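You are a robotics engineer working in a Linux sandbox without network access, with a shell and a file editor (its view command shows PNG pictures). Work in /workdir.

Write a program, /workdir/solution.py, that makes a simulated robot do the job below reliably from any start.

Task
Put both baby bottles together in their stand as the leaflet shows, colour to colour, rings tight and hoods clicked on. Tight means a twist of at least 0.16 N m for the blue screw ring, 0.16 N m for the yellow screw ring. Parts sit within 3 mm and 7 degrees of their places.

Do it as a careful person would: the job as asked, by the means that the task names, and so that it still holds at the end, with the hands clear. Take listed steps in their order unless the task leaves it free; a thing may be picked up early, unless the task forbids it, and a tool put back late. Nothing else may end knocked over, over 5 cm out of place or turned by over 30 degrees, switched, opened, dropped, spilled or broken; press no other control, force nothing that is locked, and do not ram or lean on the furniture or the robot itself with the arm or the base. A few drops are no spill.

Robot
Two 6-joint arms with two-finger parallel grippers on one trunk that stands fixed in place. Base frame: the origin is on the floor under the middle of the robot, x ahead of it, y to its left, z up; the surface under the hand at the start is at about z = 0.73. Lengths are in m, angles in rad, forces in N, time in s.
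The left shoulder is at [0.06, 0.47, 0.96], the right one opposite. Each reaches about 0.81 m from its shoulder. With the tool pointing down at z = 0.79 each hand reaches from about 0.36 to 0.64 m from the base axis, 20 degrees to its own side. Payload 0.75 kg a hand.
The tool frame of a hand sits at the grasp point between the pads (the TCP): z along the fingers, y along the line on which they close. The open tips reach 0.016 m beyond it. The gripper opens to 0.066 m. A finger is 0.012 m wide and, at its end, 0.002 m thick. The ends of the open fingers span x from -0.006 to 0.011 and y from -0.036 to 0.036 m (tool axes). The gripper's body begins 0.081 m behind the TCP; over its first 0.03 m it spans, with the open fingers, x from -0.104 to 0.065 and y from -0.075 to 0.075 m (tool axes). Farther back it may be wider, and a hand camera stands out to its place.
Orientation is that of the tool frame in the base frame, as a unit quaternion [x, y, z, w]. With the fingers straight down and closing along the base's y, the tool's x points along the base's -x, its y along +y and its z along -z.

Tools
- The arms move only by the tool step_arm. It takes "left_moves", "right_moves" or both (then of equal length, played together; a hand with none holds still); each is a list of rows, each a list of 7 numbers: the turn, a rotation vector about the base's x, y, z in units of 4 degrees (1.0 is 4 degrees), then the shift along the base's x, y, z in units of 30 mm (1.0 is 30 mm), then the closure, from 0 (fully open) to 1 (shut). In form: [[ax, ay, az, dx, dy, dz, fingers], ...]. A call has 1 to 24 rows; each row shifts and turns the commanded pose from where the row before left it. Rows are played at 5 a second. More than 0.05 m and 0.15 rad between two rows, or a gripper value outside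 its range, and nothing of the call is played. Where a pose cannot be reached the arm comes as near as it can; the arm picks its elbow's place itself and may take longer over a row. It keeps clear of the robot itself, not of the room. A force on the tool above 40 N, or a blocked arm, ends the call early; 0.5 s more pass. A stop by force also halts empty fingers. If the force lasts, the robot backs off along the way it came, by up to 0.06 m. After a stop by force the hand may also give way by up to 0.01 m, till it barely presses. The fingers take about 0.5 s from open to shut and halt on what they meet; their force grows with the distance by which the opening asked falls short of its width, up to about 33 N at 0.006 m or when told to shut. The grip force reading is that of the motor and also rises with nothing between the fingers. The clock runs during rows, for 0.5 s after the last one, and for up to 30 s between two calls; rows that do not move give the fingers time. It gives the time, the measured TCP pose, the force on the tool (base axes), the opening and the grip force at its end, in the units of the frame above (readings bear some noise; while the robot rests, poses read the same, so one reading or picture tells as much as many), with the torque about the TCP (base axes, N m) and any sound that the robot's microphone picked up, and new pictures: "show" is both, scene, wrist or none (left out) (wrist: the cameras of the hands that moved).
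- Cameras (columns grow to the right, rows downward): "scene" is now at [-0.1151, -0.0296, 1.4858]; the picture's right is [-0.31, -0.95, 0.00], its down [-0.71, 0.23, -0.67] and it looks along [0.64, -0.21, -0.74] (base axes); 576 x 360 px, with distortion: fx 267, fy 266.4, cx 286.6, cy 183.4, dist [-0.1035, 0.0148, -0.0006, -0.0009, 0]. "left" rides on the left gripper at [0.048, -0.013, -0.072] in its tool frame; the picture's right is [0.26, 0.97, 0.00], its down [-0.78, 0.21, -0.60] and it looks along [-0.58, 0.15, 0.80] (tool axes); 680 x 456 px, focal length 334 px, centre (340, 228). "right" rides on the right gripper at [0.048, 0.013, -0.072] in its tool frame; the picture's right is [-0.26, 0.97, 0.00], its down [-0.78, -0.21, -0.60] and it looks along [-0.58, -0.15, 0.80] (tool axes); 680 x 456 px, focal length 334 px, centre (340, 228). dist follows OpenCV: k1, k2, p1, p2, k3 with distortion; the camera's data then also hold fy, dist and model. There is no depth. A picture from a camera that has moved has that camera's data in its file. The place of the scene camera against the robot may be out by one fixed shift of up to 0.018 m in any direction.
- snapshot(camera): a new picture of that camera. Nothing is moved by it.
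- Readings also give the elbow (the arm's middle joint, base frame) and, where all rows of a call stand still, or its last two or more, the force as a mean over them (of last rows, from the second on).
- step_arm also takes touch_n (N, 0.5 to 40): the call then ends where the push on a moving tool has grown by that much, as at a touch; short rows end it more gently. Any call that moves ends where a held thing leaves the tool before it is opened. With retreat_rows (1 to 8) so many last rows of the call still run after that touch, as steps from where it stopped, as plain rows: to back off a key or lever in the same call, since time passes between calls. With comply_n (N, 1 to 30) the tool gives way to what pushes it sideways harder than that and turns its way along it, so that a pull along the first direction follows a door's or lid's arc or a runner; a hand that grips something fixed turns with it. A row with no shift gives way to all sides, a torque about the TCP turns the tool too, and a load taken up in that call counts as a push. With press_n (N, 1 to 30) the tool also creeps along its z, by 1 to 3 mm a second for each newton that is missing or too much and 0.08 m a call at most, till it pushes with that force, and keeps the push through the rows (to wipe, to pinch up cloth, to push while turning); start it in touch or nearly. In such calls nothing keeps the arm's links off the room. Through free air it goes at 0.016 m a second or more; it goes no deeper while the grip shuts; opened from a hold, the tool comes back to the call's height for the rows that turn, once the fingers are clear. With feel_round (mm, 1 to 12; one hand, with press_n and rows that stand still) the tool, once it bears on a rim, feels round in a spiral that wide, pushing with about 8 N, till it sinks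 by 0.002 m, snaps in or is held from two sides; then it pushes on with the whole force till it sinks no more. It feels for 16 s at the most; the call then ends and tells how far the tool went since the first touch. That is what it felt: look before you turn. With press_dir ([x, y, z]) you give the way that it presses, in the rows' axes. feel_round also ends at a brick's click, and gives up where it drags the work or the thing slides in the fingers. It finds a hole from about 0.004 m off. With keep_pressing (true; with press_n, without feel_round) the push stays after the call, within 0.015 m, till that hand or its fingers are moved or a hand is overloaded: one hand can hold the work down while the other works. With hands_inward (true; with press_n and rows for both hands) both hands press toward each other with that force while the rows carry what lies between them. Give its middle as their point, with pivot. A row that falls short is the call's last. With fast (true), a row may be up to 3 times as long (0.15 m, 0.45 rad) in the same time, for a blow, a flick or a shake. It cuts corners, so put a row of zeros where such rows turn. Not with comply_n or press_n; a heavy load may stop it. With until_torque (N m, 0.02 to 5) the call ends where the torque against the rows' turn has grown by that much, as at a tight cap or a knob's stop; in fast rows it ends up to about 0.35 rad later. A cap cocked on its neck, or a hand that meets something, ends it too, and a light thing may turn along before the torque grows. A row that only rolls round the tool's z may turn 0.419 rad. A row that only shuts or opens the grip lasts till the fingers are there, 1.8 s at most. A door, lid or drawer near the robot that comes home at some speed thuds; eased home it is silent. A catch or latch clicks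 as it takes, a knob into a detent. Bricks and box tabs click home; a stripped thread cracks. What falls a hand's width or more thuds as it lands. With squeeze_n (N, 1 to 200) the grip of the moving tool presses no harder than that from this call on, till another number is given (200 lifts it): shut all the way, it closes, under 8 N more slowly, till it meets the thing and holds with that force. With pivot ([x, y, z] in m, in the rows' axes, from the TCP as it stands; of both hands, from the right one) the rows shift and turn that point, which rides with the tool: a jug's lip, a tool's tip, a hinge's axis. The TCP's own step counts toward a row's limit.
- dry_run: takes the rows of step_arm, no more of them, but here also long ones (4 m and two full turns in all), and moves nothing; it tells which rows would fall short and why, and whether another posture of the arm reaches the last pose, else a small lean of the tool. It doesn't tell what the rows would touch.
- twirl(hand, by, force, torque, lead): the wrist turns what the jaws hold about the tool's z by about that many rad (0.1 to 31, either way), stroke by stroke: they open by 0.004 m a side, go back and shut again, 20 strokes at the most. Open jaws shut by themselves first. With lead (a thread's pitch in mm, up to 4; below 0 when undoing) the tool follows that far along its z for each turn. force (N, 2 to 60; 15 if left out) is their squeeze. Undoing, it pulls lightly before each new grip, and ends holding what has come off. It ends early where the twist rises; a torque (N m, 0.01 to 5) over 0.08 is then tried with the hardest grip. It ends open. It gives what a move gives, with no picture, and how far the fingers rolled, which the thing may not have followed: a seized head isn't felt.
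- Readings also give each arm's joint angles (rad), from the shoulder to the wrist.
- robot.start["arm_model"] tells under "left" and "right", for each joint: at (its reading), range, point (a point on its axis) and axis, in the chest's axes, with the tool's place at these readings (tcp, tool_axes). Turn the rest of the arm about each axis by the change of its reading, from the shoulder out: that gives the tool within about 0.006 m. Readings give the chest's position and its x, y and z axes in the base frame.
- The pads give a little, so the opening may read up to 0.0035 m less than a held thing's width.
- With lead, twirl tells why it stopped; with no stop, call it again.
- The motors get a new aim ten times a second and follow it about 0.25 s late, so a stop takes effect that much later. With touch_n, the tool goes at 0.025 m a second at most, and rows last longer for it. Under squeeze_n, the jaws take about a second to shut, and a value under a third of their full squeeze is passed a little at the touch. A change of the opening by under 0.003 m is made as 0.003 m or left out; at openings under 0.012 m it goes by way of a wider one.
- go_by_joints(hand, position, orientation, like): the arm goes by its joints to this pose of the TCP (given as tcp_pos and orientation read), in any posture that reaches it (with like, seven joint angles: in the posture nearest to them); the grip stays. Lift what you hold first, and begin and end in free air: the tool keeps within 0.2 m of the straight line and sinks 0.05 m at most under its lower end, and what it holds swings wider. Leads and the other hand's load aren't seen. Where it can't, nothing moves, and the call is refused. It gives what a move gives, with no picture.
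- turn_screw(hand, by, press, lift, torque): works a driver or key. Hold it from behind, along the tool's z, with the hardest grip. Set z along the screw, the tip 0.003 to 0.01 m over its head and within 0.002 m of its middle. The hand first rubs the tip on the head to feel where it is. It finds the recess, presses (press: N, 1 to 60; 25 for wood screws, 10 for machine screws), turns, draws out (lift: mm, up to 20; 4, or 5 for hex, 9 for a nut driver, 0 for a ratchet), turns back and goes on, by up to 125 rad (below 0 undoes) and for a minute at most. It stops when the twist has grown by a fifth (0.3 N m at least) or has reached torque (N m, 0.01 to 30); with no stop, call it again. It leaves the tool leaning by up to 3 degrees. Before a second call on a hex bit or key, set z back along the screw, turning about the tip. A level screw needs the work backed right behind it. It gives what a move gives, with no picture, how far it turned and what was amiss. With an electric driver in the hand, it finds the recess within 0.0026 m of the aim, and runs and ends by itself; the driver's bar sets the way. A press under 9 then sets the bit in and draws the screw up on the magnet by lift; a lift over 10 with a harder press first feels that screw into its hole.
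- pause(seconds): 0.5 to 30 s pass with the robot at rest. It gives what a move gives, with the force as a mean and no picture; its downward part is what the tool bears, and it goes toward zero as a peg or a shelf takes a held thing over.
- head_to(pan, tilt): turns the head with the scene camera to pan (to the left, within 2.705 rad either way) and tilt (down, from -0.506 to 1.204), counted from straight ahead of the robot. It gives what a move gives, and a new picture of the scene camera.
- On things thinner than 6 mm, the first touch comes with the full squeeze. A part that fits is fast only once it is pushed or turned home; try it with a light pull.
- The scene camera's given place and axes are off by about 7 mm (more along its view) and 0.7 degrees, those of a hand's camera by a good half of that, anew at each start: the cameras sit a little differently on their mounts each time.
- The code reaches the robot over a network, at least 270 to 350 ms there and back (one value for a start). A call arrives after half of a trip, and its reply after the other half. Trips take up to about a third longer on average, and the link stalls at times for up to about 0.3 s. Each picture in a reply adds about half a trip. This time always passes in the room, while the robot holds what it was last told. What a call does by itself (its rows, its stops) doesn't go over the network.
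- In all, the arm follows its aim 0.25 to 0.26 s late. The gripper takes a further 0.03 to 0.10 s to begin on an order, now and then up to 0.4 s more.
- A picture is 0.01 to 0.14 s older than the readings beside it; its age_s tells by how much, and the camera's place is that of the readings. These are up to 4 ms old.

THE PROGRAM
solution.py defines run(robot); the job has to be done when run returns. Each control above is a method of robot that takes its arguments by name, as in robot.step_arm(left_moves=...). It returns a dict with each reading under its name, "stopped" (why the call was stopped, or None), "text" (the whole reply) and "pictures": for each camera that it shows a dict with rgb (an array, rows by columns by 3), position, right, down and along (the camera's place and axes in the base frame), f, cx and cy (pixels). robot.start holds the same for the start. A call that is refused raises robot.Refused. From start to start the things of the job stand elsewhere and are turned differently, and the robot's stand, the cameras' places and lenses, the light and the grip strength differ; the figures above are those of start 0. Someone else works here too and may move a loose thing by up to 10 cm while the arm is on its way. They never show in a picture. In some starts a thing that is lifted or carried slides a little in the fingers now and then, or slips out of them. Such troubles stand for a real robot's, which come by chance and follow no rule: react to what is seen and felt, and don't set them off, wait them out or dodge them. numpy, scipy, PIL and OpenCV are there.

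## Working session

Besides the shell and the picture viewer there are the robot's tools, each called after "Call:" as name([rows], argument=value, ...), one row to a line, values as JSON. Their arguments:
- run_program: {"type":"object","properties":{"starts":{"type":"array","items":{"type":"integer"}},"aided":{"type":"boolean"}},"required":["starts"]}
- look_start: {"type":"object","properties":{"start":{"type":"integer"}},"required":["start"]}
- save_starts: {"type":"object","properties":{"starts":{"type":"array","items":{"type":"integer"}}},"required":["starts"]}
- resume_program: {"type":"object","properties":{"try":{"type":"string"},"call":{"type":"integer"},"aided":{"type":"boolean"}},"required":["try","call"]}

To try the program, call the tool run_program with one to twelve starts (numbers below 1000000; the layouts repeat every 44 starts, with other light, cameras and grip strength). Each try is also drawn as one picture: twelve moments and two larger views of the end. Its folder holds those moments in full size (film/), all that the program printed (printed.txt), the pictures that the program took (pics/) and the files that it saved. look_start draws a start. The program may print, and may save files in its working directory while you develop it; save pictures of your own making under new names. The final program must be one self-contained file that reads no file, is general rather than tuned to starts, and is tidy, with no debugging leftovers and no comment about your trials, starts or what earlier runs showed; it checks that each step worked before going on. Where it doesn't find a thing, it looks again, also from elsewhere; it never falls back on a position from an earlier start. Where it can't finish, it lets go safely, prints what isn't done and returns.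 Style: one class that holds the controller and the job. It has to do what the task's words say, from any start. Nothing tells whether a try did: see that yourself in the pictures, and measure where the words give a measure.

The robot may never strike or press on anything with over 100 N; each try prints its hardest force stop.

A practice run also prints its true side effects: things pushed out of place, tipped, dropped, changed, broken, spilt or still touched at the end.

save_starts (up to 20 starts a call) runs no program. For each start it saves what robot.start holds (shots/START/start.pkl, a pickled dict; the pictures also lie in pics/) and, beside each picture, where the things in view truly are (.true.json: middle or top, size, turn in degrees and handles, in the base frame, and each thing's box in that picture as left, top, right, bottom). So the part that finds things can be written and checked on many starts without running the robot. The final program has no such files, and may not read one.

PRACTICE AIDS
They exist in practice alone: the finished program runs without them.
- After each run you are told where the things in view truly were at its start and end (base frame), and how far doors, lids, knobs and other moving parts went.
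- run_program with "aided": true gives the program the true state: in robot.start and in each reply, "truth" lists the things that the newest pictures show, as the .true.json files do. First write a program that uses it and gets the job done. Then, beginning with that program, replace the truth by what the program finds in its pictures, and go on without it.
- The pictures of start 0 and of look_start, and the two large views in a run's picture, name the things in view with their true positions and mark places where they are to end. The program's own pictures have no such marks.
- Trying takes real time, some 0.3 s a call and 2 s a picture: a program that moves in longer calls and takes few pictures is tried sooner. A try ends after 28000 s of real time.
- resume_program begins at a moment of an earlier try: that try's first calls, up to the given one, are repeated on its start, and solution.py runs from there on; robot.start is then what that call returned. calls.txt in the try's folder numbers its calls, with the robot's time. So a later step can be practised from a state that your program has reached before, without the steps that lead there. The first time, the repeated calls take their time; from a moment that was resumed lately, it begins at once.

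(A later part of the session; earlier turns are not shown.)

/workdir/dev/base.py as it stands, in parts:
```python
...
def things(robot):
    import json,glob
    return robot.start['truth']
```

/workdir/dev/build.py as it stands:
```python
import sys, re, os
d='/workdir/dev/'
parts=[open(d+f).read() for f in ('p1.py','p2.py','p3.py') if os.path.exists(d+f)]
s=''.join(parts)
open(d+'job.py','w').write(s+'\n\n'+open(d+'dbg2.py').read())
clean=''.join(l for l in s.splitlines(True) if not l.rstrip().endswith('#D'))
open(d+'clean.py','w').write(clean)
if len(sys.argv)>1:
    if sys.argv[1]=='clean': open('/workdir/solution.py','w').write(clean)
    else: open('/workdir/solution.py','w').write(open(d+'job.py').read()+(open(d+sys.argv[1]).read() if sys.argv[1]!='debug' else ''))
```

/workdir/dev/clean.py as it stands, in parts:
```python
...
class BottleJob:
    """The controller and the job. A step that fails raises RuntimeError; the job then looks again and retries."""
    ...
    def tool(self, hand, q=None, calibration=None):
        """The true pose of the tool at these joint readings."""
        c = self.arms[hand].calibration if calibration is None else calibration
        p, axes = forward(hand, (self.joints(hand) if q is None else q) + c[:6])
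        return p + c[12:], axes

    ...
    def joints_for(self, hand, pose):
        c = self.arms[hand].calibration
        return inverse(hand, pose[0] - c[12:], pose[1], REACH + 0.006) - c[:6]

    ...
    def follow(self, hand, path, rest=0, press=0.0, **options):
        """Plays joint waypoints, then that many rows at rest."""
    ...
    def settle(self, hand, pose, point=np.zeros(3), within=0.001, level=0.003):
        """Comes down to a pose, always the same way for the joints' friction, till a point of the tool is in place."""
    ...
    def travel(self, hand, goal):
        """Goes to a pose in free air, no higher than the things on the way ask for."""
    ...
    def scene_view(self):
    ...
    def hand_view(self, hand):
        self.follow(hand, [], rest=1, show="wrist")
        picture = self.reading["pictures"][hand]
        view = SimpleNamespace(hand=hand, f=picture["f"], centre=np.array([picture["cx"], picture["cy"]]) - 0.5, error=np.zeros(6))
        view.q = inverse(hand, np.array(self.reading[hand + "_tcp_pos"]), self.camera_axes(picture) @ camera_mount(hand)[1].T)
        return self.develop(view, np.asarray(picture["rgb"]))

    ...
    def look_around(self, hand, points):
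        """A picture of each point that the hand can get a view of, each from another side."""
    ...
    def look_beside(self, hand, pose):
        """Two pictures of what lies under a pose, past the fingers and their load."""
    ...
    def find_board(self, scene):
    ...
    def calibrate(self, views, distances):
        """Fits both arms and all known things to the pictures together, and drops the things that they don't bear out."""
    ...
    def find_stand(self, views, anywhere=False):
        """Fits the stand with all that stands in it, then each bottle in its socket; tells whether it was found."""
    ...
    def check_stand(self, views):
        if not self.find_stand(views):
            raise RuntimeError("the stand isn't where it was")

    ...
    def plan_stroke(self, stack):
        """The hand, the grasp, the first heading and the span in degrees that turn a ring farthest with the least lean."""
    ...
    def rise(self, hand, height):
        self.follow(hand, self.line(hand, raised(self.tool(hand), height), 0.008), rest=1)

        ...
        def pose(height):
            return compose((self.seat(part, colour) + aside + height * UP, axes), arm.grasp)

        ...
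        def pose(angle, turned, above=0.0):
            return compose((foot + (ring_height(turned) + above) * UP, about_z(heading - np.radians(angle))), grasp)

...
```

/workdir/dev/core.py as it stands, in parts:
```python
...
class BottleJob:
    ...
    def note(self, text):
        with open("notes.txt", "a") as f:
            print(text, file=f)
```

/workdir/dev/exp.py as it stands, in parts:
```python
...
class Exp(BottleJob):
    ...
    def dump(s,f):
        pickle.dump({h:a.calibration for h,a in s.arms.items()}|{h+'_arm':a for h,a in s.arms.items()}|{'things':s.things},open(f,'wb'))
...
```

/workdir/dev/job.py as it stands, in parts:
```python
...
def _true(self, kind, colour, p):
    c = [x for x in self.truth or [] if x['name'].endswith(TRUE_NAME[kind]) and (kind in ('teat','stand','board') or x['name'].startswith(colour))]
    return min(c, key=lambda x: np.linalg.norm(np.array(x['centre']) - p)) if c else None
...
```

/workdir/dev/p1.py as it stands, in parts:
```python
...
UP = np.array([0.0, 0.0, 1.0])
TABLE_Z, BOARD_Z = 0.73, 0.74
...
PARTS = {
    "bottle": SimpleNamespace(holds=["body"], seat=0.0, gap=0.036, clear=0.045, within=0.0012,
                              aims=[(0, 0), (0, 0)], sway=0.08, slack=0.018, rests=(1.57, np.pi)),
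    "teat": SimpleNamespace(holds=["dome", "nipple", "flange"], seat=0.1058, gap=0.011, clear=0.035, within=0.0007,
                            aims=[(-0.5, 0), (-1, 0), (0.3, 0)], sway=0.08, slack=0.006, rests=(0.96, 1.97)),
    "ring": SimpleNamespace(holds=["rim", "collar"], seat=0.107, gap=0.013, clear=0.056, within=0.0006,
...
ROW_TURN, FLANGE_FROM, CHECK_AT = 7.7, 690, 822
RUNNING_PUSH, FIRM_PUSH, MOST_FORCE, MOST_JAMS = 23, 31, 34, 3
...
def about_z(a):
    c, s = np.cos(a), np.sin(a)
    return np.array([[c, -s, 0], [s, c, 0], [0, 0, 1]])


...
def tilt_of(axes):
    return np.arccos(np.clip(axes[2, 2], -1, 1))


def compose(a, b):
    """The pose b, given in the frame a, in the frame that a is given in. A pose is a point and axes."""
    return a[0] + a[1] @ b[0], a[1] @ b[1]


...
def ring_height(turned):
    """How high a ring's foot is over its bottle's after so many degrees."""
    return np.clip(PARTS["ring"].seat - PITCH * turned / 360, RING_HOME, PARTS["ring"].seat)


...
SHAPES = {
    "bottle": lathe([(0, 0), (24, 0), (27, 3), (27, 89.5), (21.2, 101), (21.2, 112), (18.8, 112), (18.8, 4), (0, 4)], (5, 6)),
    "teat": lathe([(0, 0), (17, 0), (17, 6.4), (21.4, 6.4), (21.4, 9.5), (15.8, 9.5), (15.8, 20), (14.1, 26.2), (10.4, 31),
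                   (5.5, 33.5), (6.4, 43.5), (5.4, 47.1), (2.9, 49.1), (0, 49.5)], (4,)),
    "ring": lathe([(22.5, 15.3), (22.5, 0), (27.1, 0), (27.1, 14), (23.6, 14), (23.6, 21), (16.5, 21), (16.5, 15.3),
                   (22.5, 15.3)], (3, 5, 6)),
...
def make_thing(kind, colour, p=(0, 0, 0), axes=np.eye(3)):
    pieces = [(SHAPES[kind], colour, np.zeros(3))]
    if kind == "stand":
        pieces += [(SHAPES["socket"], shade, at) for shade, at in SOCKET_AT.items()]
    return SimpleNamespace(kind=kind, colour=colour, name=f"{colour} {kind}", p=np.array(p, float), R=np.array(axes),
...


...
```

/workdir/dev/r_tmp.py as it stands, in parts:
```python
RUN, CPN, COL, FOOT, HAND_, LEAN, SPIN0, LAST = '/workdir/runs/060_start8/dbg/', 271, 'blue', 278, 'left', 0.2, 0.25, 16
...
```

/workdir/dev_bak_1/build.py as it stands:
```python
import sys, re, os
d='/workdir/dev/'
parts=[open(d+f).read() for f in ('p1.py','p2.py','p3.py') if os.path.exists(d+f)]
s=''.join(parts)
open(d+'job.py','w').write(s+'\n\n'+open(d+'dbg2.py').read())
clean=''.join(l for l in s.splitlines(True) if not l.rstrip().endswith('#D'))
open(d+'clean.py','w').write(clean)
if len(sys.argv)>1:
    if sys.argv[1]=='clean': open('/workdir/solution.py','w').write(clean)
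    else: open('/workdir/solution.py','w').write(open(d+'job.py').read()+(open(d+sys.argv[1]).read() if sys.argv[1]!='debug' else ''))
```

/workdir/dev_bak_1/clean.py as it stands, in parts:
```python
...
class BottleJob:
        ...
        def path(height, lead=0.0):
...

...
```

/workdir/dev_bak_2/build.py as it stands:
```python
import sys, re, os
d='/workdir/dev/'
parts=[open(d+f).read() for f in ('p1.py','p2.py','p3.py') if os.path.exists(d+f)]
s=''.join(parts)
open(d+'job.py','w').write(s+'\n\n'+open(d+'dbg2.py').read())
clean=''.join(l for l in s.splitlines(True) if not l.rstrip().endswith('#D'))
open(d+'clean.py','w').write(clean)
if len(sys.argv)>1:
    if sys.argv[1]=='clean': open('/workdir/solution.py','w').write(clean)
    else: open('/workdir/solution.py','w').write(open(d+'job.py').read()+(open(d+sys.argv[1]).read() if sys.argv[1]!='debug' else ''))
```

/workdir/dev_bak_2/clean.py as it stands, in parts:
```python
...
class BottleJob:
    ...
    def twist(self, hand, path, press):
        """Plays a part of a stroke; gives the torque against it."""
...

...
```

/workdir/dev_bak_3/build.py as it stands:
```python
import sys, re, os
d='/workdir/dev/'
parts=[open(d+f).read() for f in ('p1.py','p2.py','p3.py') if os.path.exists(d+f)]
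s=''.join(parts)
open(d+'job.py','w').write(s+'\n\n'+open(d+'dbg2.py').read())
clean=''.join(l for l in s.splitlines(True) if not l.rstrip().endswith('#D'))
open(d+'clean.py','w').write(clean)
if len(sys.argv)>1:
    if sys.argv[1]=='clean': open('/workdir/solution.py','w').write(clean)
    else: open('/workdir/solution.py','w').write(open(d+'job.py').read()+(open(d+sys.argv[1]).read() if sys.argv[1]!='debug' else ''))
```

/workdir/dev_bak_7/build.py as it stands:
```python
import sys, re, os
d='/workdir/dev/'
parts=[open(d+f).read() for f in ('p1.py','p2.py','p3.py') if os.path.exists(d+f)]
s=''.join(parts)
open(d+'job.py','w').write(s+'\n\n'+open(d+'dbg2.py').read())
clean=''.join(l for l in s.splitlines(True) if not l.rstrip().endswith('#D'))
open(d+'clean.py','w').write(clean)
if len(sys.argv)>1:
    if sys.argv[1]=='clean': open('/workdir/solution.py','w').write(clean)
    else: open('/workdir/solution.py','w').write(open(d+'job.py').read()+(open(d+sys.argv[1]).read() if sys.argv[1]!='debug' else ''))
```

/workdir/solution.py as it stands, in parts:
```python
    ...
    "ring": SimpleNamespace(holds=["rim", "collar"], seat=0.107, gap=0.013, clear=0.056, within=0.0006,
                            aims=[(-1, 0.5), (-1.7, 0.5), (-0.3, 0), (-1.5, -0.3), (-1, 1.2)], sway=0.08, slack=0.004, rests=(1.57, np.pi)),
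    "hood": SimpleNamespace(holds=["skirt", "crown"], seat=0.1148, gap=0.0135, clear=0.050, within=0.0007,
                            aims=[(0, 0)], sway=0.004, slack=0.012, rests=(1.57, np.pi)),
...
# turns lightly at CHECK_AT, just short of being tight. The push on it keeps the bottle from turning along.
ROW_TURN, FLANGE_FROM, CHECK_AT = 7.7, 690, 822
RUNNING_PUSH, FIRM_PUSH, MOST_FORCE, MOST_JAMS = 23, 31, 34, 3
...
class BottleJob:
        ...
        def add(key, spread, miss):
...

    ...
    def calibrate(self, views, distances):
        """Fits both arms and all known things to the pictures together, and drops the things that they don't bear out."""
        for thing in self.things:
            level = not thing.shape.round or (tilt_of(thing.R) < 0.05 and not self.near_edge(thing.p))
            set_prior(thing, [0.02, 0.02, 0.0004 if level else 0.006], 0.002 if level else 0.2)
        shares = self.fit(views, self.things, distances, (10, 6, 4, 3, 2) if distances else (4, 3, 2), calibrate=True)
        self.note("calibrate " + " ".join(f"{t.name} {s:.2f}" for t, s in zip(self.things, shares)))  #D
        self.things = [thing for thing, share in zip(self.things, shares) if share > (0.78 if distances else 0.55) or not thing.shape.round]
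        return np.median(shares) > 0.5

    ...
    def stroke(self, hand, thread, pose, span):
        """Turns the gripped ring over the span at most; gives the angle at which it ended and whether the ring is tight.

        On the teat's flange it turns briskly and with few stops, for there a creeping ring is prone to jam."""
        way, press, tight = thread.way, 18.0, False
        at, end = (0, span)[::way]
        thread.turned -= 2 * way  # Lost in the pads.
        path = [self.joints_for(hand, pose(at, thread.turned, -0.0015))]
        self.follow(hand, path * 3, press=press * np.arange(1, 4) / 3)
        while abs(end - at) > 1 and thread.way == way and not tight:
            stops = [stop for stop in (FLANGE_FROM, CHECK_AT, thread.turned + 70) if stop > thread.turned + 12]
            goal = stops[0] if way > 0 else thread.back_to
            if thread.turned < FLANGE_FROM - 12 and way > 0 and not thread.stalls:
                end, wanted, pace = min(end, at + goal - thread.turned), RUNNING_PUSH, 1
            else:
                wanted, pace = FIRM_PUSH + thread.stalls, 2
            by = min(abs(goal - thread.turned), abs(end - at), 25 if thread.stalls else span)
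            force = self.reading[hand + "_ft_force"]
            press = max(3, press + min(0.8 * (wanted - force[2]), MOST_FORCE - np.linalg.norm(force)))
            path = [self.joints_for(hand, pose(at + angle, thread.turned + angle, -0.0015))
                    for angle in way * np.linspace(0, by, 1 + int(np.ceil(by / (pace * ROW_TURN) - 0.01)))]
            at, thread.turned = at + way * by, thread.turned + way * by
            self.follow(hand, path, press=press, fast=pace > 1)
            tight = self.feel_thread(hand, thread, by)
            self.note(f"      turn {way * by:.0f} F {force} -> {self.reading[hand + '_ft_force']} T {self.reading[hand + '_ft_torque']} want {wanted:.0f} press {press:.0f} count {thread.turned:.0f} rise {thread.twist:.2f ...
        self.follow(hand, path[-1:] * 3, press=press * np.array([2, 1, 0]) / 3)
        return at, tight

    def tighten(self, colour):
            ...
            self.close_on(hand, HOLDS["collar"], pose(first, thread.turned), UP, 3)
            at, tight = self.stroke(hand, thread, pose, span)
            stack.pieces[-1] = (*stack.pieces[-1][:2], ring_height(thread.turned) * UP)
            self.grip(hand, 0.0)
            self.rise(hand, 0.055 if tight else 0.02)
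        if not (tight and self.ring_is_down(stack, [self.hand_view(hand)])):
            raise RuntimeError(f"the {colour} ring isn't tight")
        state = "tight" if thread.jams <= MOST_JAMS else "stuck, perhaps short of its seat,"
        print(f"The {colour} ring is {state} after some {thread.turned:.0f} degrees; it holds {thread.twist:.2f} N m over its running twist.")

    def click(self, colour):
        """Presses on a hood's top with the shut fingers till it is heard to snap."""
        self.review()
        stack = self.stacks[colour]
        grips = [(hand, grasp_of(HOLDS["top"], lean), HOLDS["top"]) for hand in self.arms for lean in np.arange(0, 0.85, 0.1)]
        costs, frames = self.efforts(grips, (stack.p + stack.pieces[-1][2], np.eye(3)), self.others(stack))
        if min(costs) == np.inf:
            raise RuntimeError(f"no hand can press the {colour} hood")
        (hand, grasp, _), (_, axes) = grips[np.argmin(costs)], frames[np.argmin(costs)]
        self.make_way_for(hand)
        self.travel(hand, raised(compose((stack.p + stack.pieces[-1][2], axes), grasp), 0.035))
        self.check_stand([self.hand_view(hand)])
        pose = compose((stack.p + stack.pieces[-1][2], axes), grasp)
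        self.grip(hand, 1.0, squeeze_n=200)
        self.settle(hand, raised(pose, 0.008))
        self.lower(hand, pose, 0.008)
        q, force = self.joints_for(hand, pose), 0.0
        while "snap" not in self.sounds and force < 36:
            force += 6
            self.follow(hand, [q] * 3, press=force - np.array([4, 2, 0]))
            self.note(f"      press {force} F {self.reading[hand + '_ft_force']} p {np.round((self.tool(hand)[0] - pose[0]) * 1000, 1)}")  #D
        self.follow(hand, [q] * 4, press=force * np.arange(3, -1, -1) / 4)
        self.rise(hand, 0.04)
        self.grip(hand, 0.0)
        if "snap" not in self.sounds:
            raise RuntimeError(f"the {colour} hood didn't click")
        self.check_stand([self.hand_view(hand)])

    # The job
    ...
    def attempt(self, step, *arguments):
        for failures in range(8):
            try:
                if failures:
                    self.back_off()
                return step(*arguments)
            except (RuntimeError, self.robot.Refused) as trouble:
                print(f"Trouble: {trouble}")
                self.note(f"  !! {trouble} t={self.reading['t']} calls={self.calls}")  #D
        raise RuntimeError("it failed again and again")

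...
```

View /workdir/tmp/m.png

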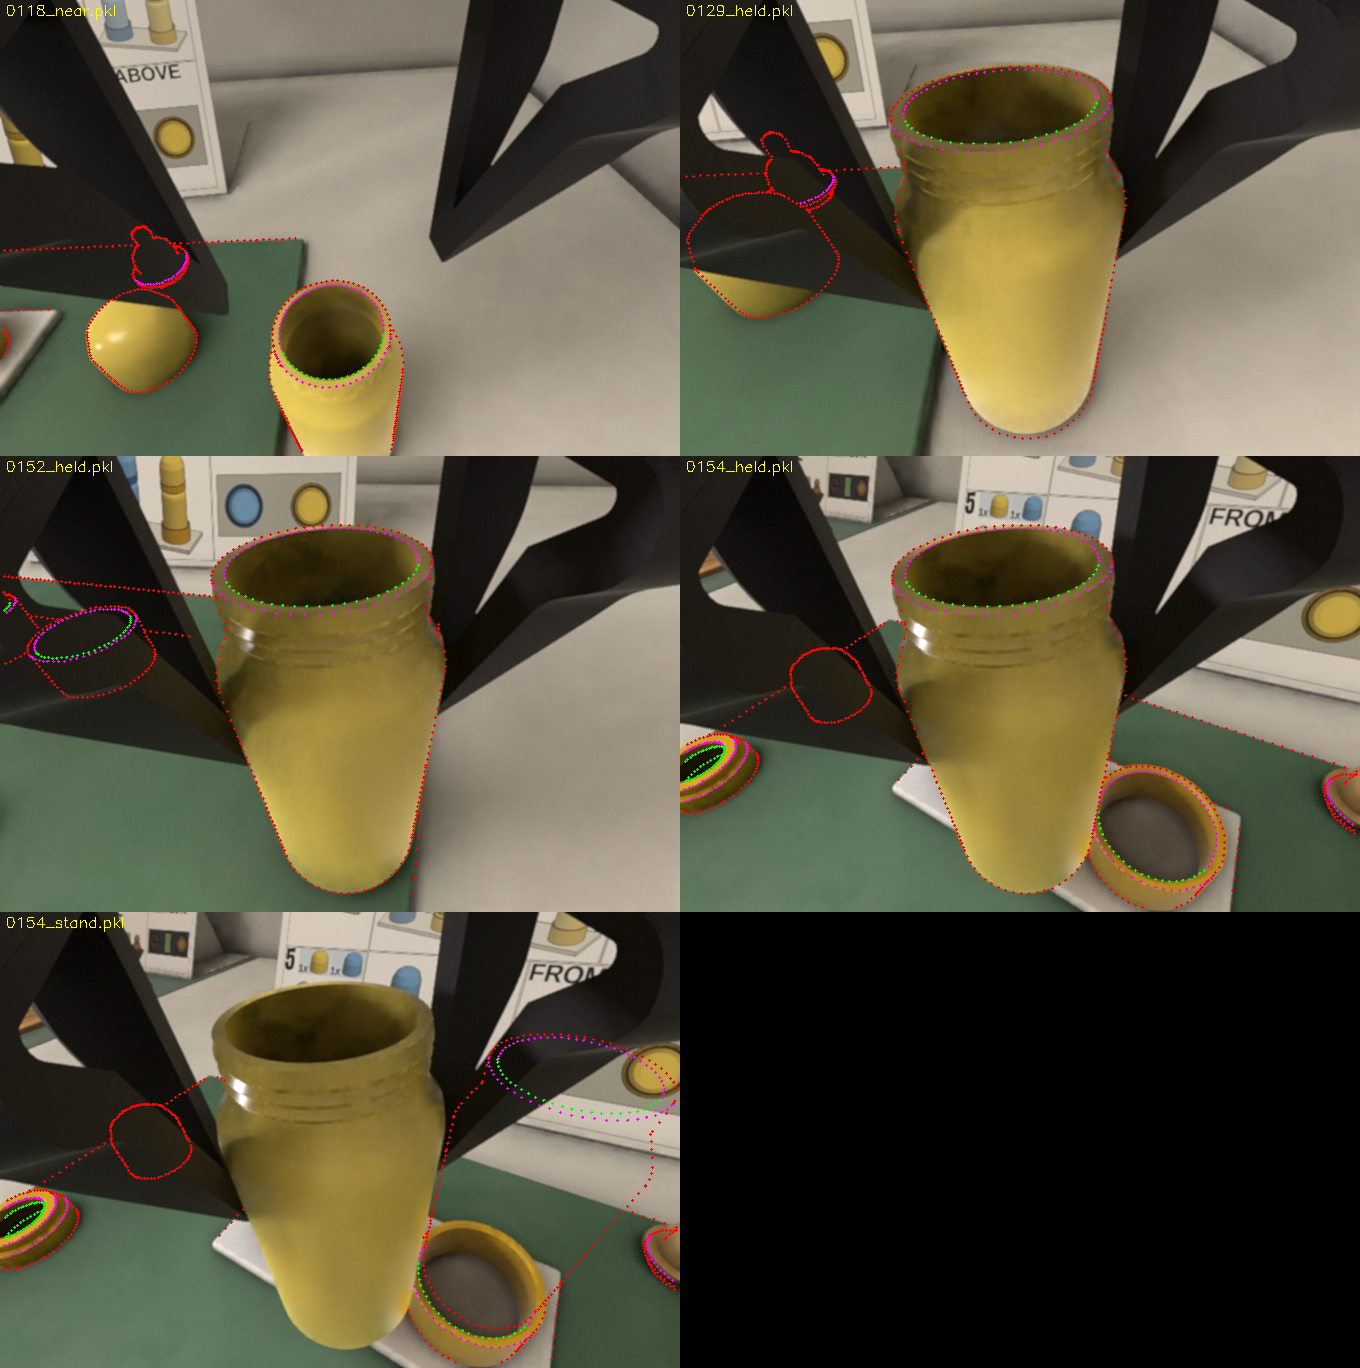

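```bash
cd /workdir; python3 - <<'E'
import sys
sys.path.insert(0,'/workdir/tmp'); from ed import *
sub(p1,"ROW_TURN, FLANGE_FROM, CHECK_AT = 7.7, 690, 822","ROW_TURN, FLANGE_FROM, CHECK_AT = 7.7, 690, 830")
sub(p3,"thread.turned -= 2 * way  # Lost in the pads.","thread.turned -= way  # A degree is lost in the pads.")
sub(p3,"""        Where it meets a rim it is lifted and tried again, a little aside. A ring that has sunk is never lifted: its thread may have taken.\"\"\"""",
"""        Where it meets a rim it is lifted and tried again, a little aside. A ring that has sunk is never lifted, for its
        thread may have taken.\"\"\"""")
E
python3 dev/build.py clean; awk 'length>135 {print FILENAME": "FNR": "length}' solution.py; wc solution.py; grep -n "note\|sketch\|truth\|pickle\|open(\|#D" solution.py; python3 - <<'E'
import ast,re
s=open('/workdir/solution.py').read(); t=ast.parse(s)
names=set()
for n in ast.walk(t):
    if isinstance(n,(ast.FunctionDef,)): names.add(n.name)
for n in t.body:
    if isinstance(n,ast.Assign):
        for x in ast.walk(n.targets[0]):
            if isinstance(x,ast.Name): names.add(x.id)
print([n for n in names if len(re.findall(r'\b'+n+r'\b',s))<2])
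# unused locals
for f in ast.walk(t):
    if isinstance(f,ast.FunctionDef):
        st={x.id for x in ast.walk(f) if isinstance(x,ast.Name) and isinstance(x.ctx,ast.Store)}|{a.arg for a in f.args.args}
        ld={x.id for x in ast.walk(f) if isinstance(x,ast.Name) and isinstance(x.ctx,ast.Load)}
        if st-ld-{'_'}: print(f.name,st-ld-{'_'})
E
grep -n "#" solution.py
```

```text
solution.py: 53: 140
solution.py: 925: 140
solution.py: 1443: 142
 1521  9814 81542 solution.py
['__init__']
command_for {'self'}
14:LEAFLET = 0.23  # How far behind the board's middle the leaflet may stand.
22:FINGERTIP, TIP_WIDTH = np.array([0.0037, 0.0, 0.016]), 0.01  # The middle of the fingers' ends, in the tool frame.
27:# Joint offsets, the camera's shift and turn on its mount, the shift of the arm's base.
35:# Where the fingers take a part. Heights count from its foot: low is where the fingertips end, and the fingers cross
36:# the axis a depth behind their tips. A hold with bother serves only to get a part out of an awkward place.
43:# In the leaflet's order. Seat is the height over the bottle's foot at which the part is let go; it is lined up for the
44:# last time at gap over that, and is clear of everything under it at clear. Aims tell, try by try, how many mm it is held
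45:# away from the shoulder and to the left of that. Sway is how far a picture may turn it in the fingers, slack how far it
46:# may slide in them, and rests are the tilts at which it can lie.
60:# A ring's turn counts in degrees from where its thread takes. It meets the teat's flange after FLANGE_FROM and still
61:# turns lightly at CHECK_AT, just short of being tight. The push on it keeps the bottle from turning along.
67:# Geometry
132:# The arm
195:# The things
338:# Pictures
518:    # Kinematics
555:    # Room to move
600:    # Motion
681:    # Seeing
1020:    # Planning
1128:    # Handling
1322:    # The steps
1391:        thread.turned -= way  # A degree is lost in the pads.
1472:    # The job
```

```bash
cd /workdir; sed -n '53p;925p;1443p' solution.py; python3 - <<'E'
import sys
sys.path.insert(0,'/workdir/tmp'); from ed import *
sub(p1,"""(-1.5, -0.3), (-1, 1.2)], sway=0.08, slack=0.004, rests=(1.57, np.pi)),""","""(-1.5, -0.3), (-1, 1.2)],
                            sway=0.08, slack=0.004, rests=(1.57, np.pi)),""")
sub(p2,"""        self.things = [thing for thing, share in zip(self.things, shares) if share > (0.78 if distances else 0.55) or not thing.shape.round]
""","""        enough = 0.78 if distances else 0.55
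        self.things = [thing for thing, share in zip(self.things, shares) if share > enough or not thing.shape.round]
""")
sub(p3,"""        print(f"The {colour} ring is {state} after some {thread.turned:.0f} degrees; it holds {thread.twist:.2f} N m over its running twist.")""",
"""        print(f"The {colour} ring is {state} after some {thread.turned:.0f} degrees; its twist has grown by {thread.twist:.2f} N m.")""")
sub(p3,"except (RuntimeError, self.robot.Refused) as trouble:","except (RuntimeError, ValueError, self.robot.Refused) as trouble:")
sub(p3,'''        if "snap" not in self.sounds:
            raise RuntimeError(f"the {colour} hood didn't click")
''','''        if "snap" not in self.sounds:
            raise RuntimeError(f"the {colour} hood didn't click")
        print(f"The {colour} hood has clicked on.")
''')
E
python3 dev/build.py clean; python3 -c "import solution"; sed -n '1360,1525p' solution.py; md5sum solution.py; cp solution.py dev/final_v1.py
```

```text
                            aims=[(-1, 0.5), (-1.7, 0.5), (-0.3, 0), (-1.5, -0.3), (-1, 1.2)], sway=0.08, slack=0.004, rests=(1.57, np.pi)),
        self.things = [thing for thing, share in zip(self.things, shares) if share > (0.78 if distances else 0.55) or not thing.shape.round]
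        print(f"The {colour} ring is {state} after some {thread.turned:.0f} degrees; it holds {thread.twist:.2f} N m over its running twist.")
        return share < 0.55 or ring.p[2] - stack.p[2] < RING_HOME + 0.0042

    def feel_thread(self, hand, thread, by):
        """Judges the last move of a ring and sets the way to turn it; tells whether it will go no tighter.

        A ring stalls where the twist nears what the bottle's foot can hold under the push. If it does so before the check,
        it has jammed: it is backed off and run down afresh, as long as it lets itself be."""
        push, twist = self.reading[hand + "_ft_force"][2], thread.way * self.reading[hand + "_ft_torque"][2]
        checked = thread.turned - by > CHECK_AT - 12
        if thread.way > 0 and thread.turned < FLANGE_FROM + 1 and not thread.stalls:
            thread.running.append(twist)
        thread.twist = twist - np.median(thread.running)
        stalled = thread.twist > (np.clip(0.0075 * push - 0.05, 0.05, TWIST) if thread.way > 0 else TWIST / 2)
        thread.turned -= thread.way * stalled * (min(by, 30) if thread.way > 0 else by)
        thread.stalls = stalled * (thread.stalls + 1)
        if thread.way < 0 and thread.stalls > 12:
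            thread.way, thread.stalls, thread.jams = 1, 0, MOST_JAMS
        elif thread.way < 0 and thread.turned < thread.back_to + 12:
            thread.way = 1
        elif thread.way > 0 and thread.twist > 1.1 * TWIST:
            thread.jams += not checked
            if checked or thread.jams > MOST_JAMS:
                return True
            print(f"The ring jams before {thread.turned + min(by, 30):.0f} degrees and is backed off.")
            thread.way, thread.stalls, thread.back_to = -1, 0, thread.turned - 150
        return False

    def stroke(self, hand, thread, pose, span):
        """Turns the gripped ring over the span at most; gives the angle at which it ended and whether the ring is tight.

        On the teat's flange it turns briskly and with few stops, for there a creeping ring is prone to jam."""
        way, press, tight = thread.way, 18.0, False
        at, end = (0, span)[::way]
        thread.turned -= way  # A degree is lost in the pads.
        path = [self.joints_for(hand, pose(at, thread.turned, -0.0015))]
        self.follow(hand, path * 3, press=press * np.arange(1, 4) / 3)
        while abs(end - at) > 1 and thread.way == way and not tight:
            stops = [stop for stop in (FLANGE_FROM, CHECK_AT, thread.turned + 70) if stop > thread.turned + 12]
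            goal = stops[0] if way > 0 else thread.back_to
            if thread.turned < FLANGE_FROM - 12 and way > 0 and not thread.stalls:
                end, wanted, pace = min(end, at + goal - thread.turned), RUNNING_PUSH, 1
            else:
                wanted, pace = FIRM_PUSH + thread.stalls, 2
            by = min(abs(goal - thread.turned), abs(end - at), 25 if thread.stalls else span)
            force = self.reading[hand + "_ft_force"]
            press = max(3, press + min(0.8 * (wanted - force[2]), MOST_FORCE - np.linalg.norm(force)))
            path = [self.joints_for(hand, pose(at + angle, thread.turned + angle, -0.0015))
                    for angle in way * np.linspace(0, by, 1 + int(np.ceil(by / (pace * ROW_TURN) - 0.01)))]
            at, thread.turned = at + way * by, thread.turned + way * by
            self.follow(hand, path, press=press, fast=pace > 1)
            tight = self.feel_thread(hand, thread, by)
        self.follow(hand, path[-1:] * 3, press=press * np.array([2, 1, 0]) / 3)
        return at, tight

    def tighten(self, colour):
        """Screws a ring down stroke by stroke, always about the same axis, so that the stand doesn't wander."""
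        self.review()
        stack, thread = self.stacks[colour], self.threads[colour]
        hand, grasp, heading, span = self.plan_stroke(stack)

        def pose(angle, turned, above=0.0):
            return compose((foot + (ring_height(turned) + above) * UP, about_z(heading - np.radians(angle))), grasp)

        foot = stack.p
        self.make_way_for(hand)
        self.check_stand(self.look_beside(hand, pose(span / 2, CHECK_AT, 0.06)))
        foot, at, tight = stack.p, 30, False
        self.travel(hand, pose(at, thread.turned, 0.05))
        self.settle(hand, pose(at, thread.turned, 0.024), within=0.004)
        while not tight and thread.turned < CHECK_AT + 500:
            first = 0 if thread.way > 0 else span
            angles = np.linspace(at, first, 1 + round(abs(first - at) / ROW_TURN))
            self.follow(hand, [self.joints_for(hand, pose(angle, thread.turned, 0.024)) for angle in angles])
            self.check_stand([self.hand_view(hand)])
            if np.linalg.norm((stack.p - foot)[:2]) > 0.004:
                foot = stack.p
            self.settle(hand, pose(first, thread.turned), within=0.0012, level=0.0016)
            self.close_on(hand, HOLDS["collar"], pose(first, thread.turned), UP, 3)
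            at, tight = self.stroke(hand, thread, pose, span)
            stack.pieces[-1] = (*stack.pieces[-1][:2], ring_height(thread.turned) * UP)
            self.grip(hand, 0.0)
            self.rise(hand, 0.055 if tight else 0.02)
        if not (tight and self.ring_is_down(stack, [self.hand_view(hand)])):
            raise RuntimeError(f"the {colour} ring isn't tight")
        state = "tight" if thread.jams <= MOST_JAMS else "stuck, perhaps short of its seat,"
        print(f"The {colour} ring is {state} after some {thread.turned:.0f} degrees; its twist has grown by {thread.twist:.2f} N m.")

    def click(self, colour):
        """Presses on a hood's top with the shut fingers till it is heard to snap."""
        self.review()
        stack = self.stacks[colour]
        grips = [(hand, grasp_of(HOLDS["top"], lean), HOLDS["top"]) for hand in self.arms for lean in np.arange(0, 0.85, 0.1)]
        costs, frames = self.efforts(grips, (stack.p + stack.pieces[-1][2], np.eye(3)), self.others(stack))
        if min(costs) == np.inf:
            raise RuntimeError(f"no hand can press the {colour} hood")
        (hand, grasp, _), (_, axes) = grips[np.argmin(costs)], frames[np.argmin(costs)]
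        self.make_way_for(hand)
        self.travel(hand, raised(compose((stack.p + stack.pieces[-1][2], axes), grasp), 0.035))
        self.check_stand([self.hand_view(hand)])
        pose = compose((stack.p + stack.pieces[-1][2], axes), grasp)
        self.grip(hand, 1.0, squeeze_n=200)
        self.settle(hand, raised(pose, 0.008))
        self.lower(hand, pose, 0.008)
        q, force = self.joints_for(hand, pose), 0.0
        while "snap" not in self.sounds and force < 36:
            force += 6
            self.follow(hand, [q] * 3, press=force - np.array([4, 2, 0]))
        self.follow(hand, [q] * 4, press=force * np.arange(3, -1, -1) / 4)
        self.rise(hand, 0.04)
        self.grip(hand, 0.0)
        if "snap" not in self.sounds:
            raise RuntimeError(f"the {colour} hood didn't click")
        print(f"The {colour} hood has clicked on.")
        self.check_stand([self.hand_view(hand)])

    # The job

    def back_off(self):
        """Sets down what the hands carry, opens them and takes them out of the way."""
        for hand, arm in self.arms.items():
            if arm.load and not self.holds(hand):
                arm.load.squash = np.ones(3)
                self.forget(arm.load)
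                arm.load = None
            if arm.load:
                self.unload(hand)
            elif arm.closure:
                self.let_go(hand)
        for hand in self.arms:
            self.park(hand)

    def attempt(self, step, *arguments):
        for failures in range(8):
            try:
                if failures:
                    self.back_off()
                return step(*arguments)
            except (RuntimeError, ValueError, self.robot.Refused) as trouble:
                print(f"Trouble: {trouble}")
        raise RuntimeError("it failed again and again")

    def run(self):
        steps = [("look at the table", self.survey)]
        for kind, colour in ORDER:
            steps.append((f"put the {kind} for the {colour} socket in place", self.mount, kind, colour))
            if kind == "ring":
                steps.append((f"tighten the {colour} ring", self.tighten, colour))
            if kind == "hood":
                steps.append((f"click the {colour} hood on", self.click, colour))
        try:
            while steps:
                self.attempt(*steps[0][1:])
                steps.pop(0)
        except RuntimeError:
            print("Not done: " + "; ".join(step[0] for step in steps))
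        try:
            self.attempt(self.back_off)
        except RuntimeError:
            print("Not done: clear the hands")
        if not steps:
            print("Both bottles are together in the stand.")


def run(robot):
    BottleJob(robot).run()
93220bc3d728f07868192c94e409ab29  solution.py
```

Call:
run_program(starts=[100,102,103])

```text
start 100: the program ran to its end; ended at 1402 s after 561 calls; force stops 0; side effects: none; picture: runs/065_start100/film.png
truly, at the start (base frame, m): blue baby bottle middle [0.351, -0.089, 0.796], turned -167.0 degrees; bottle teat middle [0.545, -0.411, 0.764], turned -60.0 degrees; yellow baby bottle middle [0.564, -0.335, 0.796], turned -11.0 degrees; bottle teat middle [0.415, -0.412, 0.764], turned -151.0 degrees; blue screw ring middle [0.314, -0.376, 0.75], turned -78.0 degrees; blue bottle hood middle [0.531, 0.012, 0.764], turned -172.0 degrees; yellow screw ring middle [0.328, 0.065, 0.75], turned 32.0 degrees; yellow bottle hood middle [0.55, -0.215, 0.764], turned -21.0 degrees; green draining board middle [0.42, -0.165, 0.735], turned -90.0 degrees; bottle stand middle [0.45, -0.165, 0.759], turned -90.0 degrees
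truly, at the end (base frame, m): blue baby bottle middle [0.451, -0.109, 0.804], turned 108.0 degrees; yellow baby bottle middle [0.451, -0.22, 0.804], turned -27.0 degrees; bottle teat middle [0.452, -0.22, 0.878], turned -167.0 degrees; blue screw ring middle [0.451, -0.109, 0.859], turned 124.0 degrees; blue bottle hood middle [0.451, -0.109, 0.887], turned 157.0 degrees; yellow screw ring middle [0.451, -0.22, 0.859], turned -170.0 degrees; yellow bottle hood middle [0.451, -0.22, 0.887], turned 54.0 degrees
Trouble: the blue ring isn't where it was
The blue ring is tight after some 859 degrees; its twist has grown by 0.25 N m.
The yellow ring is tight after some 859 degrees; its twist has grown by 0.18 N m.
The blue hood has clicked on.
The yellow hood has clicked on.
Both bottles are together in the stand.

start 102: the program ran to its end; ended at 1665 s after 684 calls; force stops 0; side effects: none; picture: runs/065_start102/film.png
truly, at the start (base frame, m): blue baby bottle middle [0.477, 0.161, 0.796], turned 175.0 degrees; bottle teat middle [0.562, 0.082, 0.764], turned -117.0 degrees; yellow baby bottle middle [0.555, -0.167, 0.796], turned -117.0 degrees; bottle teat middle [0.539, -0.072, 0.764], turned 110.0 degrees; blue screw ring middle [0.32, -0.263, 0.75], turned -150.0 degrees; blue bottle hood middle [0.385, 0.225, 0.764], turned -180.0 degrees; yellow screw ring middle [0.301, 0.132, 0.75], turned 91.0 degrees; yellow bottle hood middle [0.324, -0.074, 0.764], turned 53.0 degrees; green draining board middle [0.42, -0.015, 0.735], turned -90.0 degrees; bottle stand middle [0.45, -0.015, 0.759], turned -90.0 degrees
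truly, at the end (base frame, m): blue baby bottle middle [0.449, 0.041, 0.804], turned -120.0 degrees; yellow baby bottle middle [0.45, -0.068, 0.804], turned -142.0 degrees; bottle teat middle [0.45, -0.068, 0.878], turned -82.0 degrees; blue screw ring middle [0.449, 0.041, 0.859], turned -6.0 degrees; blue bottle hood middle [0.449, 0.041, 0.887], turned 166.0 degrees; yellow screw ring middle [0.45, -0.068, 0.859], turned -119.0 degrees; yellow bottle hood middle [0.45, -0.068, 0.887], turned 49.0 degrees
The ring jams before 826 degrees and is backed off.
The ring jams before 828 degrees and is backed off.
The ring jams before 828 degrees and is backed off.
The blue ring is tight after some 935 degrees; its twist has grown by 0.24 N m.
The yellow ring is tight after some 859 degrees; its twist has grown by 0.22 N m.
The blue hood has clicked on.
The yellow hood has clicked on.
Both bottles are together in the stand.

start 103: the program ran to its end; ended at 1310 s after 527 calls; force stops 0; side effects: none; picture: runs/065_start103/film.png
truly, at the start (base frame, m): blue baby bottle middle [0.499, -0.021, 0.796], turned 36.0 degrees; bottle teat middle [0.496, -0.137, 0.764], turned 57.0 degrees; yellow baby bottle middle [0.415, -0.349, 0.796], turned -112.0 degrees; bottle teat middle [0.301, -0.121, 0.764], turned 93.0 degrees; blue screw ring middle [0.3, -0.304, 0.75], turned -95.0 degrees; blue bottle hood middle [0.38, 0.117, 0.764], turned 90.0 degrees; yellow screw ring middle [0.293, 0.046, 0.75], turned 110.0 degrees; yellow bottle hood middle [0.288, -0.379, 0.764], turned -168.0 degrees; green draining board middle [0.37, -0.115, 0.735], turned -90.0 degrees; bottle stand middle [0.4, -0.115, 0.759], turned -90.0 degrees; bottle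 leaflet middle [0.679, -0.12, 0.863], turned -83.0 degrees
truly, at the end (base frame, m): blue baby bottle middle [0.401, -0.06, 0.804], turned 2.0 degrees; bottle teat middle [0.401, -0.171, 0.878], turned 32.0 degrees; yellow baby bottle middle [0.4, -0.171, 0.804], turned -179.0 degrees; blue screw ring middle [0.401, -0.06, 0.859], turned 97.0 degrees; blue bottle hood middle [0.401, -0.06, 0.887], turned 31.0 degrees; yellow screw ring middle [0.4, -0.171, 0.859], turned -150.0 degrees; yellow bottle hood middle [0.4, -0.171, 0.887], turned -133.0 degrees
The blue ring is tight after some 859 degrees; its twist has grown by 0.33 N m.
The yellow ring is tight after some 928 degrees; its twist has grown by 0.32 N m.
Trouble: the blue hood isn't seen clearly in the fingers
The blue hood has clicked on.
The yellow hood has clicked on.
Both bottles are together in the stand.
```

```bash
cd /workdir; grep head_to runs/065_start102/calls.txt | tr '\n' ';'; ls runs/065_start102; ls runs/065_start102/pics | wc -l
```

```text
4 13.7 s head_to;46 147.3 s head_to;72 232.7 s head_to;108 312.4 s head_to;148 403.8 s head_to;185 490.2 s head_to;217 567.6 s head_to;251 659.6 s head_to;494 1198.6 s head_to;524 1276.2 s head_to;590 1443.7 s head_to;623 1521.3 s head_to;638 1556.3 s head_to;670 1632.4 s head_to;calls.txt
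film
film.png
pics
printed.txt
solution.py
288
```

View /workdir/runs/065_start102/film.png

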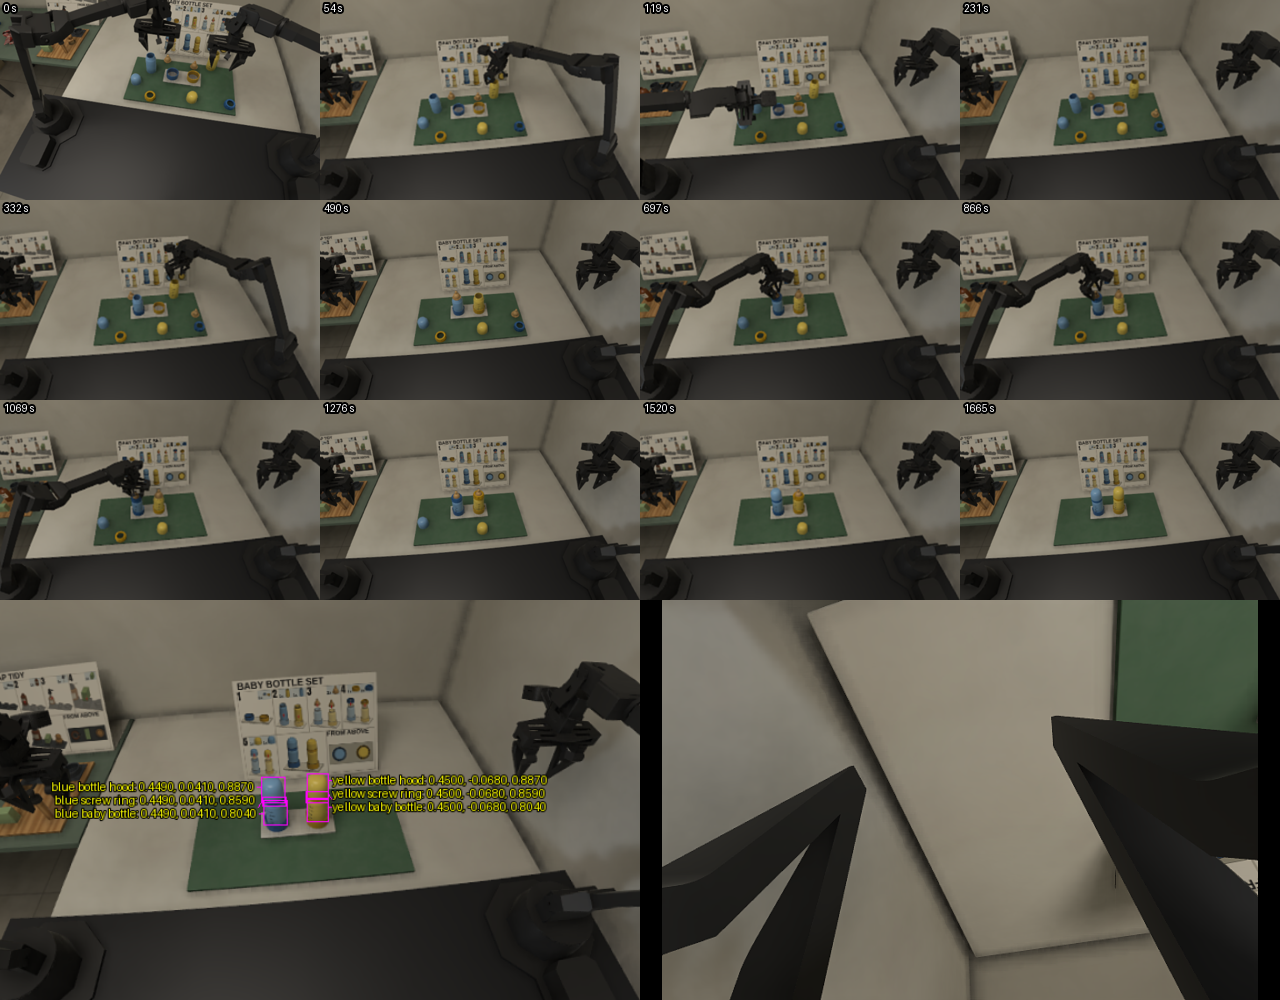

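```bash
cd /workdir; printf 'def run(robot):\n    pass\n' > solution.py
```

```text
(no output)
```

Call:
resume_program(try="065_start102", call=251)

```text
start 102: the program ran to its end; ended at 660 s after 0 calls; force stops 0; side effects: none; picture: runs/066_start102/film.png
truly, at the start (base frame, m): blue baby bottle middle [0.477, 0.161, 0.796], turned 175.0 degrees; bottle teat middle [0.562, 0.082, 0.764], turned -117.0 degrees; yellow baby bottle middle [0.555, -0.167, 0.796], turned -117.0 degrees; bottle teat middle [0.539, -0.072, 0.764], turned 110.0 degrees; blue screw ring middle [0.32, -0.263, 0.75], turned -150.0 degrees; blue bottle hood middle [0.385, 0.225, 0.764], turned -180.0 degrees; yellow screw ring middle [0.301, 0.132, 0.75], turned 91.0 degrees; yellow bottle hood middle [0.324, -0.074, 0.764], turned 53.0 degrees; green draining board middle [0.42, -0.015, 0.735], turned -90.0 degrees; bottle stand middle [0.45, -0.015, 0.759], turned -90.0 degrees
truly, at the end (base frame, m): blue baby bottle middle [0.45, 0.041, 0.804], turned 157.0 degrees; bottle teat middle [0.45, 0.04, 0.878], turned -107.0 degrees; yellow baby bottle middle [0.45, -0.069, 0.804], turned -102.0 degrees; bottle teat middle [0.451, -0.069, 0.878], turned -39.0 degrees; blue screw ring middle [0.45, 0.041, 0.865], turned 15.0 degrees; blue bottle hood middle [0.385, 0.225, 0.764], turned -180.0 degrees; yellow screw ring middle [0.301, 0.132, 0.75], turned 91.0 degrees; yellow bottle hood middle [0.324, -0.074, 0.764], turned 53.0 degrees
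```

```bash
cd /workdir; cp dev/final_v1.py solution.py
```

```text
(no output)
```

```bash
cd /workdir; cat > dev/x_g.py <<'E'
def rebuild(robot, COL='blue'):
    """State from the truth, for a start at a ring's tightening."""
    J = BottleJob(robot); J.calls = 0
    scene = J.scene_view(); T = J.truth
    def find(kind, colour, p=0): return _true(J, kind, colour, p)
    b, s = find('board', ''), find('stand', '')
    bb, yb = np.array(find('bottle', 'blue')['centre']), np.array(find('bottle', 'yellow')['centre'])
    J.find_board(scene)
    J.stand.p = np.r_[(bb + yb)[:2] / 2, BOARD_Z]; J.things = [J.board, J.stand]
    loose = []
    for col, c in (('blue', bb), ('yellow', yb)):
        st = make_thing('bottle', col, np.r_[c[:2], 0.748]); J.stacks[col] = st; J.things.append(st)
        st.pieces.append((SHAPES['teat'], 'tan', PARTS['teat'].seat * UP))
        for kind in ('ring', 'hood'):
            t = find(kind, col)
            if t['centre'][2] > 0.8: st.pieces.append((SHAPES[kind], col, (t['foot_top_z'][0] - 0.748) * UP))
            else: loose.append(make_thing(kind, col, np.r_[t['centre'][:2], t['foot_top_z'][0]]))
    J.loose = loose; J.things += loose
    hand, grasp, heading, span = J.plan_stroke(J.stacks[COL])
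    side = 1 if hand == 'left' else -1
    places = np.column_stack([np.resize([0.05, -0.04, 0.1], 9), side * np.linspace(0.24, -0.08, 9), np.full(9, 0.03)])
    views = J.look_around(hand, J.board.p + places)
    keep = list(J.things); J.calibrate([scene] + views, (0.035, 0.012)); J.things = keep; J.calibrate([scene] + views, ()); J.things = keep
    J.scene_error = scene.error
    J.find_stand(views[-4:])
    return J

def harness(J, COL='blue', total=0):
    stack = J.stacks[COL]
    hand, grasp, heading, span = J.plan_stroke(stack)
    X = SimpleNamespace(J=J, hand=hand, at=30, span=span, total=total, rel=None, yaw=None, foot=stack.p, spin=0, press=0, log=[])
    print('stroke', hand, round(np.pi - tilt_of(grasp[1]), 2), span)
    X.pose = lambda a, above=0.0, d=0: compose((X.foot + (ring_height(X.total + d) + above) * UP, about_z(heading - np.radians(a))), grasp)
    def rel(expect=0):
        J.truth = J.reading['truth']; a, b = _true(J, 'ring', COL, 0), _true(J, 'bottle', COL, 0); t = _true(J, 'teat', '', np.array(a['centre']))
        r = (a['yaw'] - b['yaw']) % 360
        if X.rel is not None: X.total += (X.rel - r - expect / 2 + 180) % 360 - 180 + expect / 2
        X.spin = 0 if X.yaw is None else (X.yaw - b['yaw'] + 180) % 360 - 180
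        X.rel, X.yaw = r, b['yaw']
        return f"total {X.total:.0f} spin {X.spin:.0f} tb {(t['yaw'] - b['yaw']) % 360:.0f} t{b['tilt']}{a['tilt']}{t['tilt']} ring {a['centre']} teat {t['centre']} bottle {b['centre'][:2]}"
    def angle():
        R = J.tool(hand)[1] @ grasp[1].T
        return (np.degrees(heading - np.arctan2(R[1, 0], R[0, 0])) - X.at + 180) % 360 - 180 + X.at
    def grip(a, look=True):
        J.follow(hand, [J.joints_for(hand, X.pose(k, 0.024)) for k in np.linspace(X.at, a, 1 + round(abs(a - X.at) / ROW_TURN))]); X.at = a
        if look:
            J.check_stand([J.hand_view(hand)]); J.note('look ' + rel())
            if np.linalg.norm((stack.p - X.foot)[:2]) > 0.004: X.foot = stack.p
        J.settle(hand, X.pose(a), within=0.0012, level=0.0016)
        J.grip(hand, 1.0, squeeze_n=200); rel(); X.press = 0
    def push(wanted):
        if not X.press:
            J.follow(hand, [J.joints_for(hand, X.pose(X.at, -0.0015))] * 3, press=18 * np.arange(1, 4) / 3); X.press = 18
        F = J.reading[hand + '_ft_force']
        X.press = max(3, X.press + min(0.8 * (wanted - F[2]), MOST_FORCE - np.linalg.norm(F)))
    def move(by, wanted=31, pace=2, **kw):
        push(wanted); before, X.stopped = X.total, False
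        path = [J.joints_for(hand, X.pose(X.at + a, -0.0015, a)) for a in np.linspace(0, by, 1 + int(np.ceil(abs(by) / pace / ROW_TURN - .01)))]
        a0 = X.at; X.at += by
        try: J.follow(hand, path, press=X.press, fast=pace > 1, **kw)
        except RuntimeError as e:
            X.stopped = str(e)[29:45]; X.at = angle(); X.press = 0
        X.F, X.T = J.reading[hand + '_ft_force'], J.reading[hand + '_ft_torque']
        text = f"  by {by:.0f} ({a0:.0f}->{angle():.0f}) {X.stopped or ''} from {before:.0f} {rel(by)} F {X.F} T {X.T[2]}"
        J.note(text); return text
    def release():
        if X.press: J.follow(hand, [J.joints_for(hand, X.pose(X.at, -0.0015))] * 3, press=X.press * np.array([2, 1, 0]) / 3)
        J.grip(hand, 0.0); J.rise(hand, 0.02); X.press = 0
        stack.pieces[-1] = (*stack.pieces[-1][:2], ring_height(X.total) * UP)
    def begin():
        J.check_stand(J.look_beside(hand, X.pose(span / 2, 0.06))); X.foot = stack.p
        J.travel(hand, X.pose(30, 0.05)); J.settle(hand, X.pose(30, 0.024), within=0.004)
    X.grip, X.move, X.release, X.begin, X.look = grip, move, release, begin, rel
    return X
E
cat > dev/r_k1.py <<'E'
def run(robot):
    import time
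    t0 = time.time()
    J = rebuild(robot); X = harness(J); X.begin()
    pickle.dump({k: v for k, v in vars(J).items() if k not in ("robot", "reading")}, open("state.pkl", "wb"))
    while X.total < 680:
        X.grip(0); X.move(min(X.span, 690 - X.total), 23, 1); X.release()
    print('at 690', X.total, 'calls', J.calls, round(time.time() - t0))
    pickle.dump(({k: v for k, v in vars(J).items() if k not in ("robot", "reading")}, X.foot, X.at, X.total), open("state690.pkl", "wb"))
    def say(t): print(t.split(' tb')[0], t[t.index(' F '):], flush=True)
    n = 0
    while time.time() - t0 < 1250:
        n += 1; print('pass', n, round(time.time() - t0), 'calls', J.calls)
        X.grip(0, n % 3 == 0)
        for k in range(3):
            say(X.move(X.span - X.at, until_torque=0.1))
            if X.stopped or abs(X.spin) > 20: break
            X.release(); X.grip(0, False)
        if X.span - X.at < 30: X.release(); X.grip(X.span - 40, False)
        say(X.move(30))
        for by in (-8, -8, -8, -15): say(X.move(by, pace=1))
        for k in range(6):
            if X.total < 695: break
            if X.at < min(X.span - 5, X.total - 685): X.release(); X.grip(X.span, False)
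            say(X.move(-min(X.at, max(30, X.total - 685))))
        X.release()
        if X.total > 700: print('locked'); break
        if X.total < 675:
            X.grip(0, False); X.move(690 - X.total, 23, 1); X.release()
E
cat dev/x_g.py dev/r_k1.py > dev/r_tmp.py; python3 dev/build.py r_tmp.py; python3 -c "import solution"
```

```text
(no output)
```

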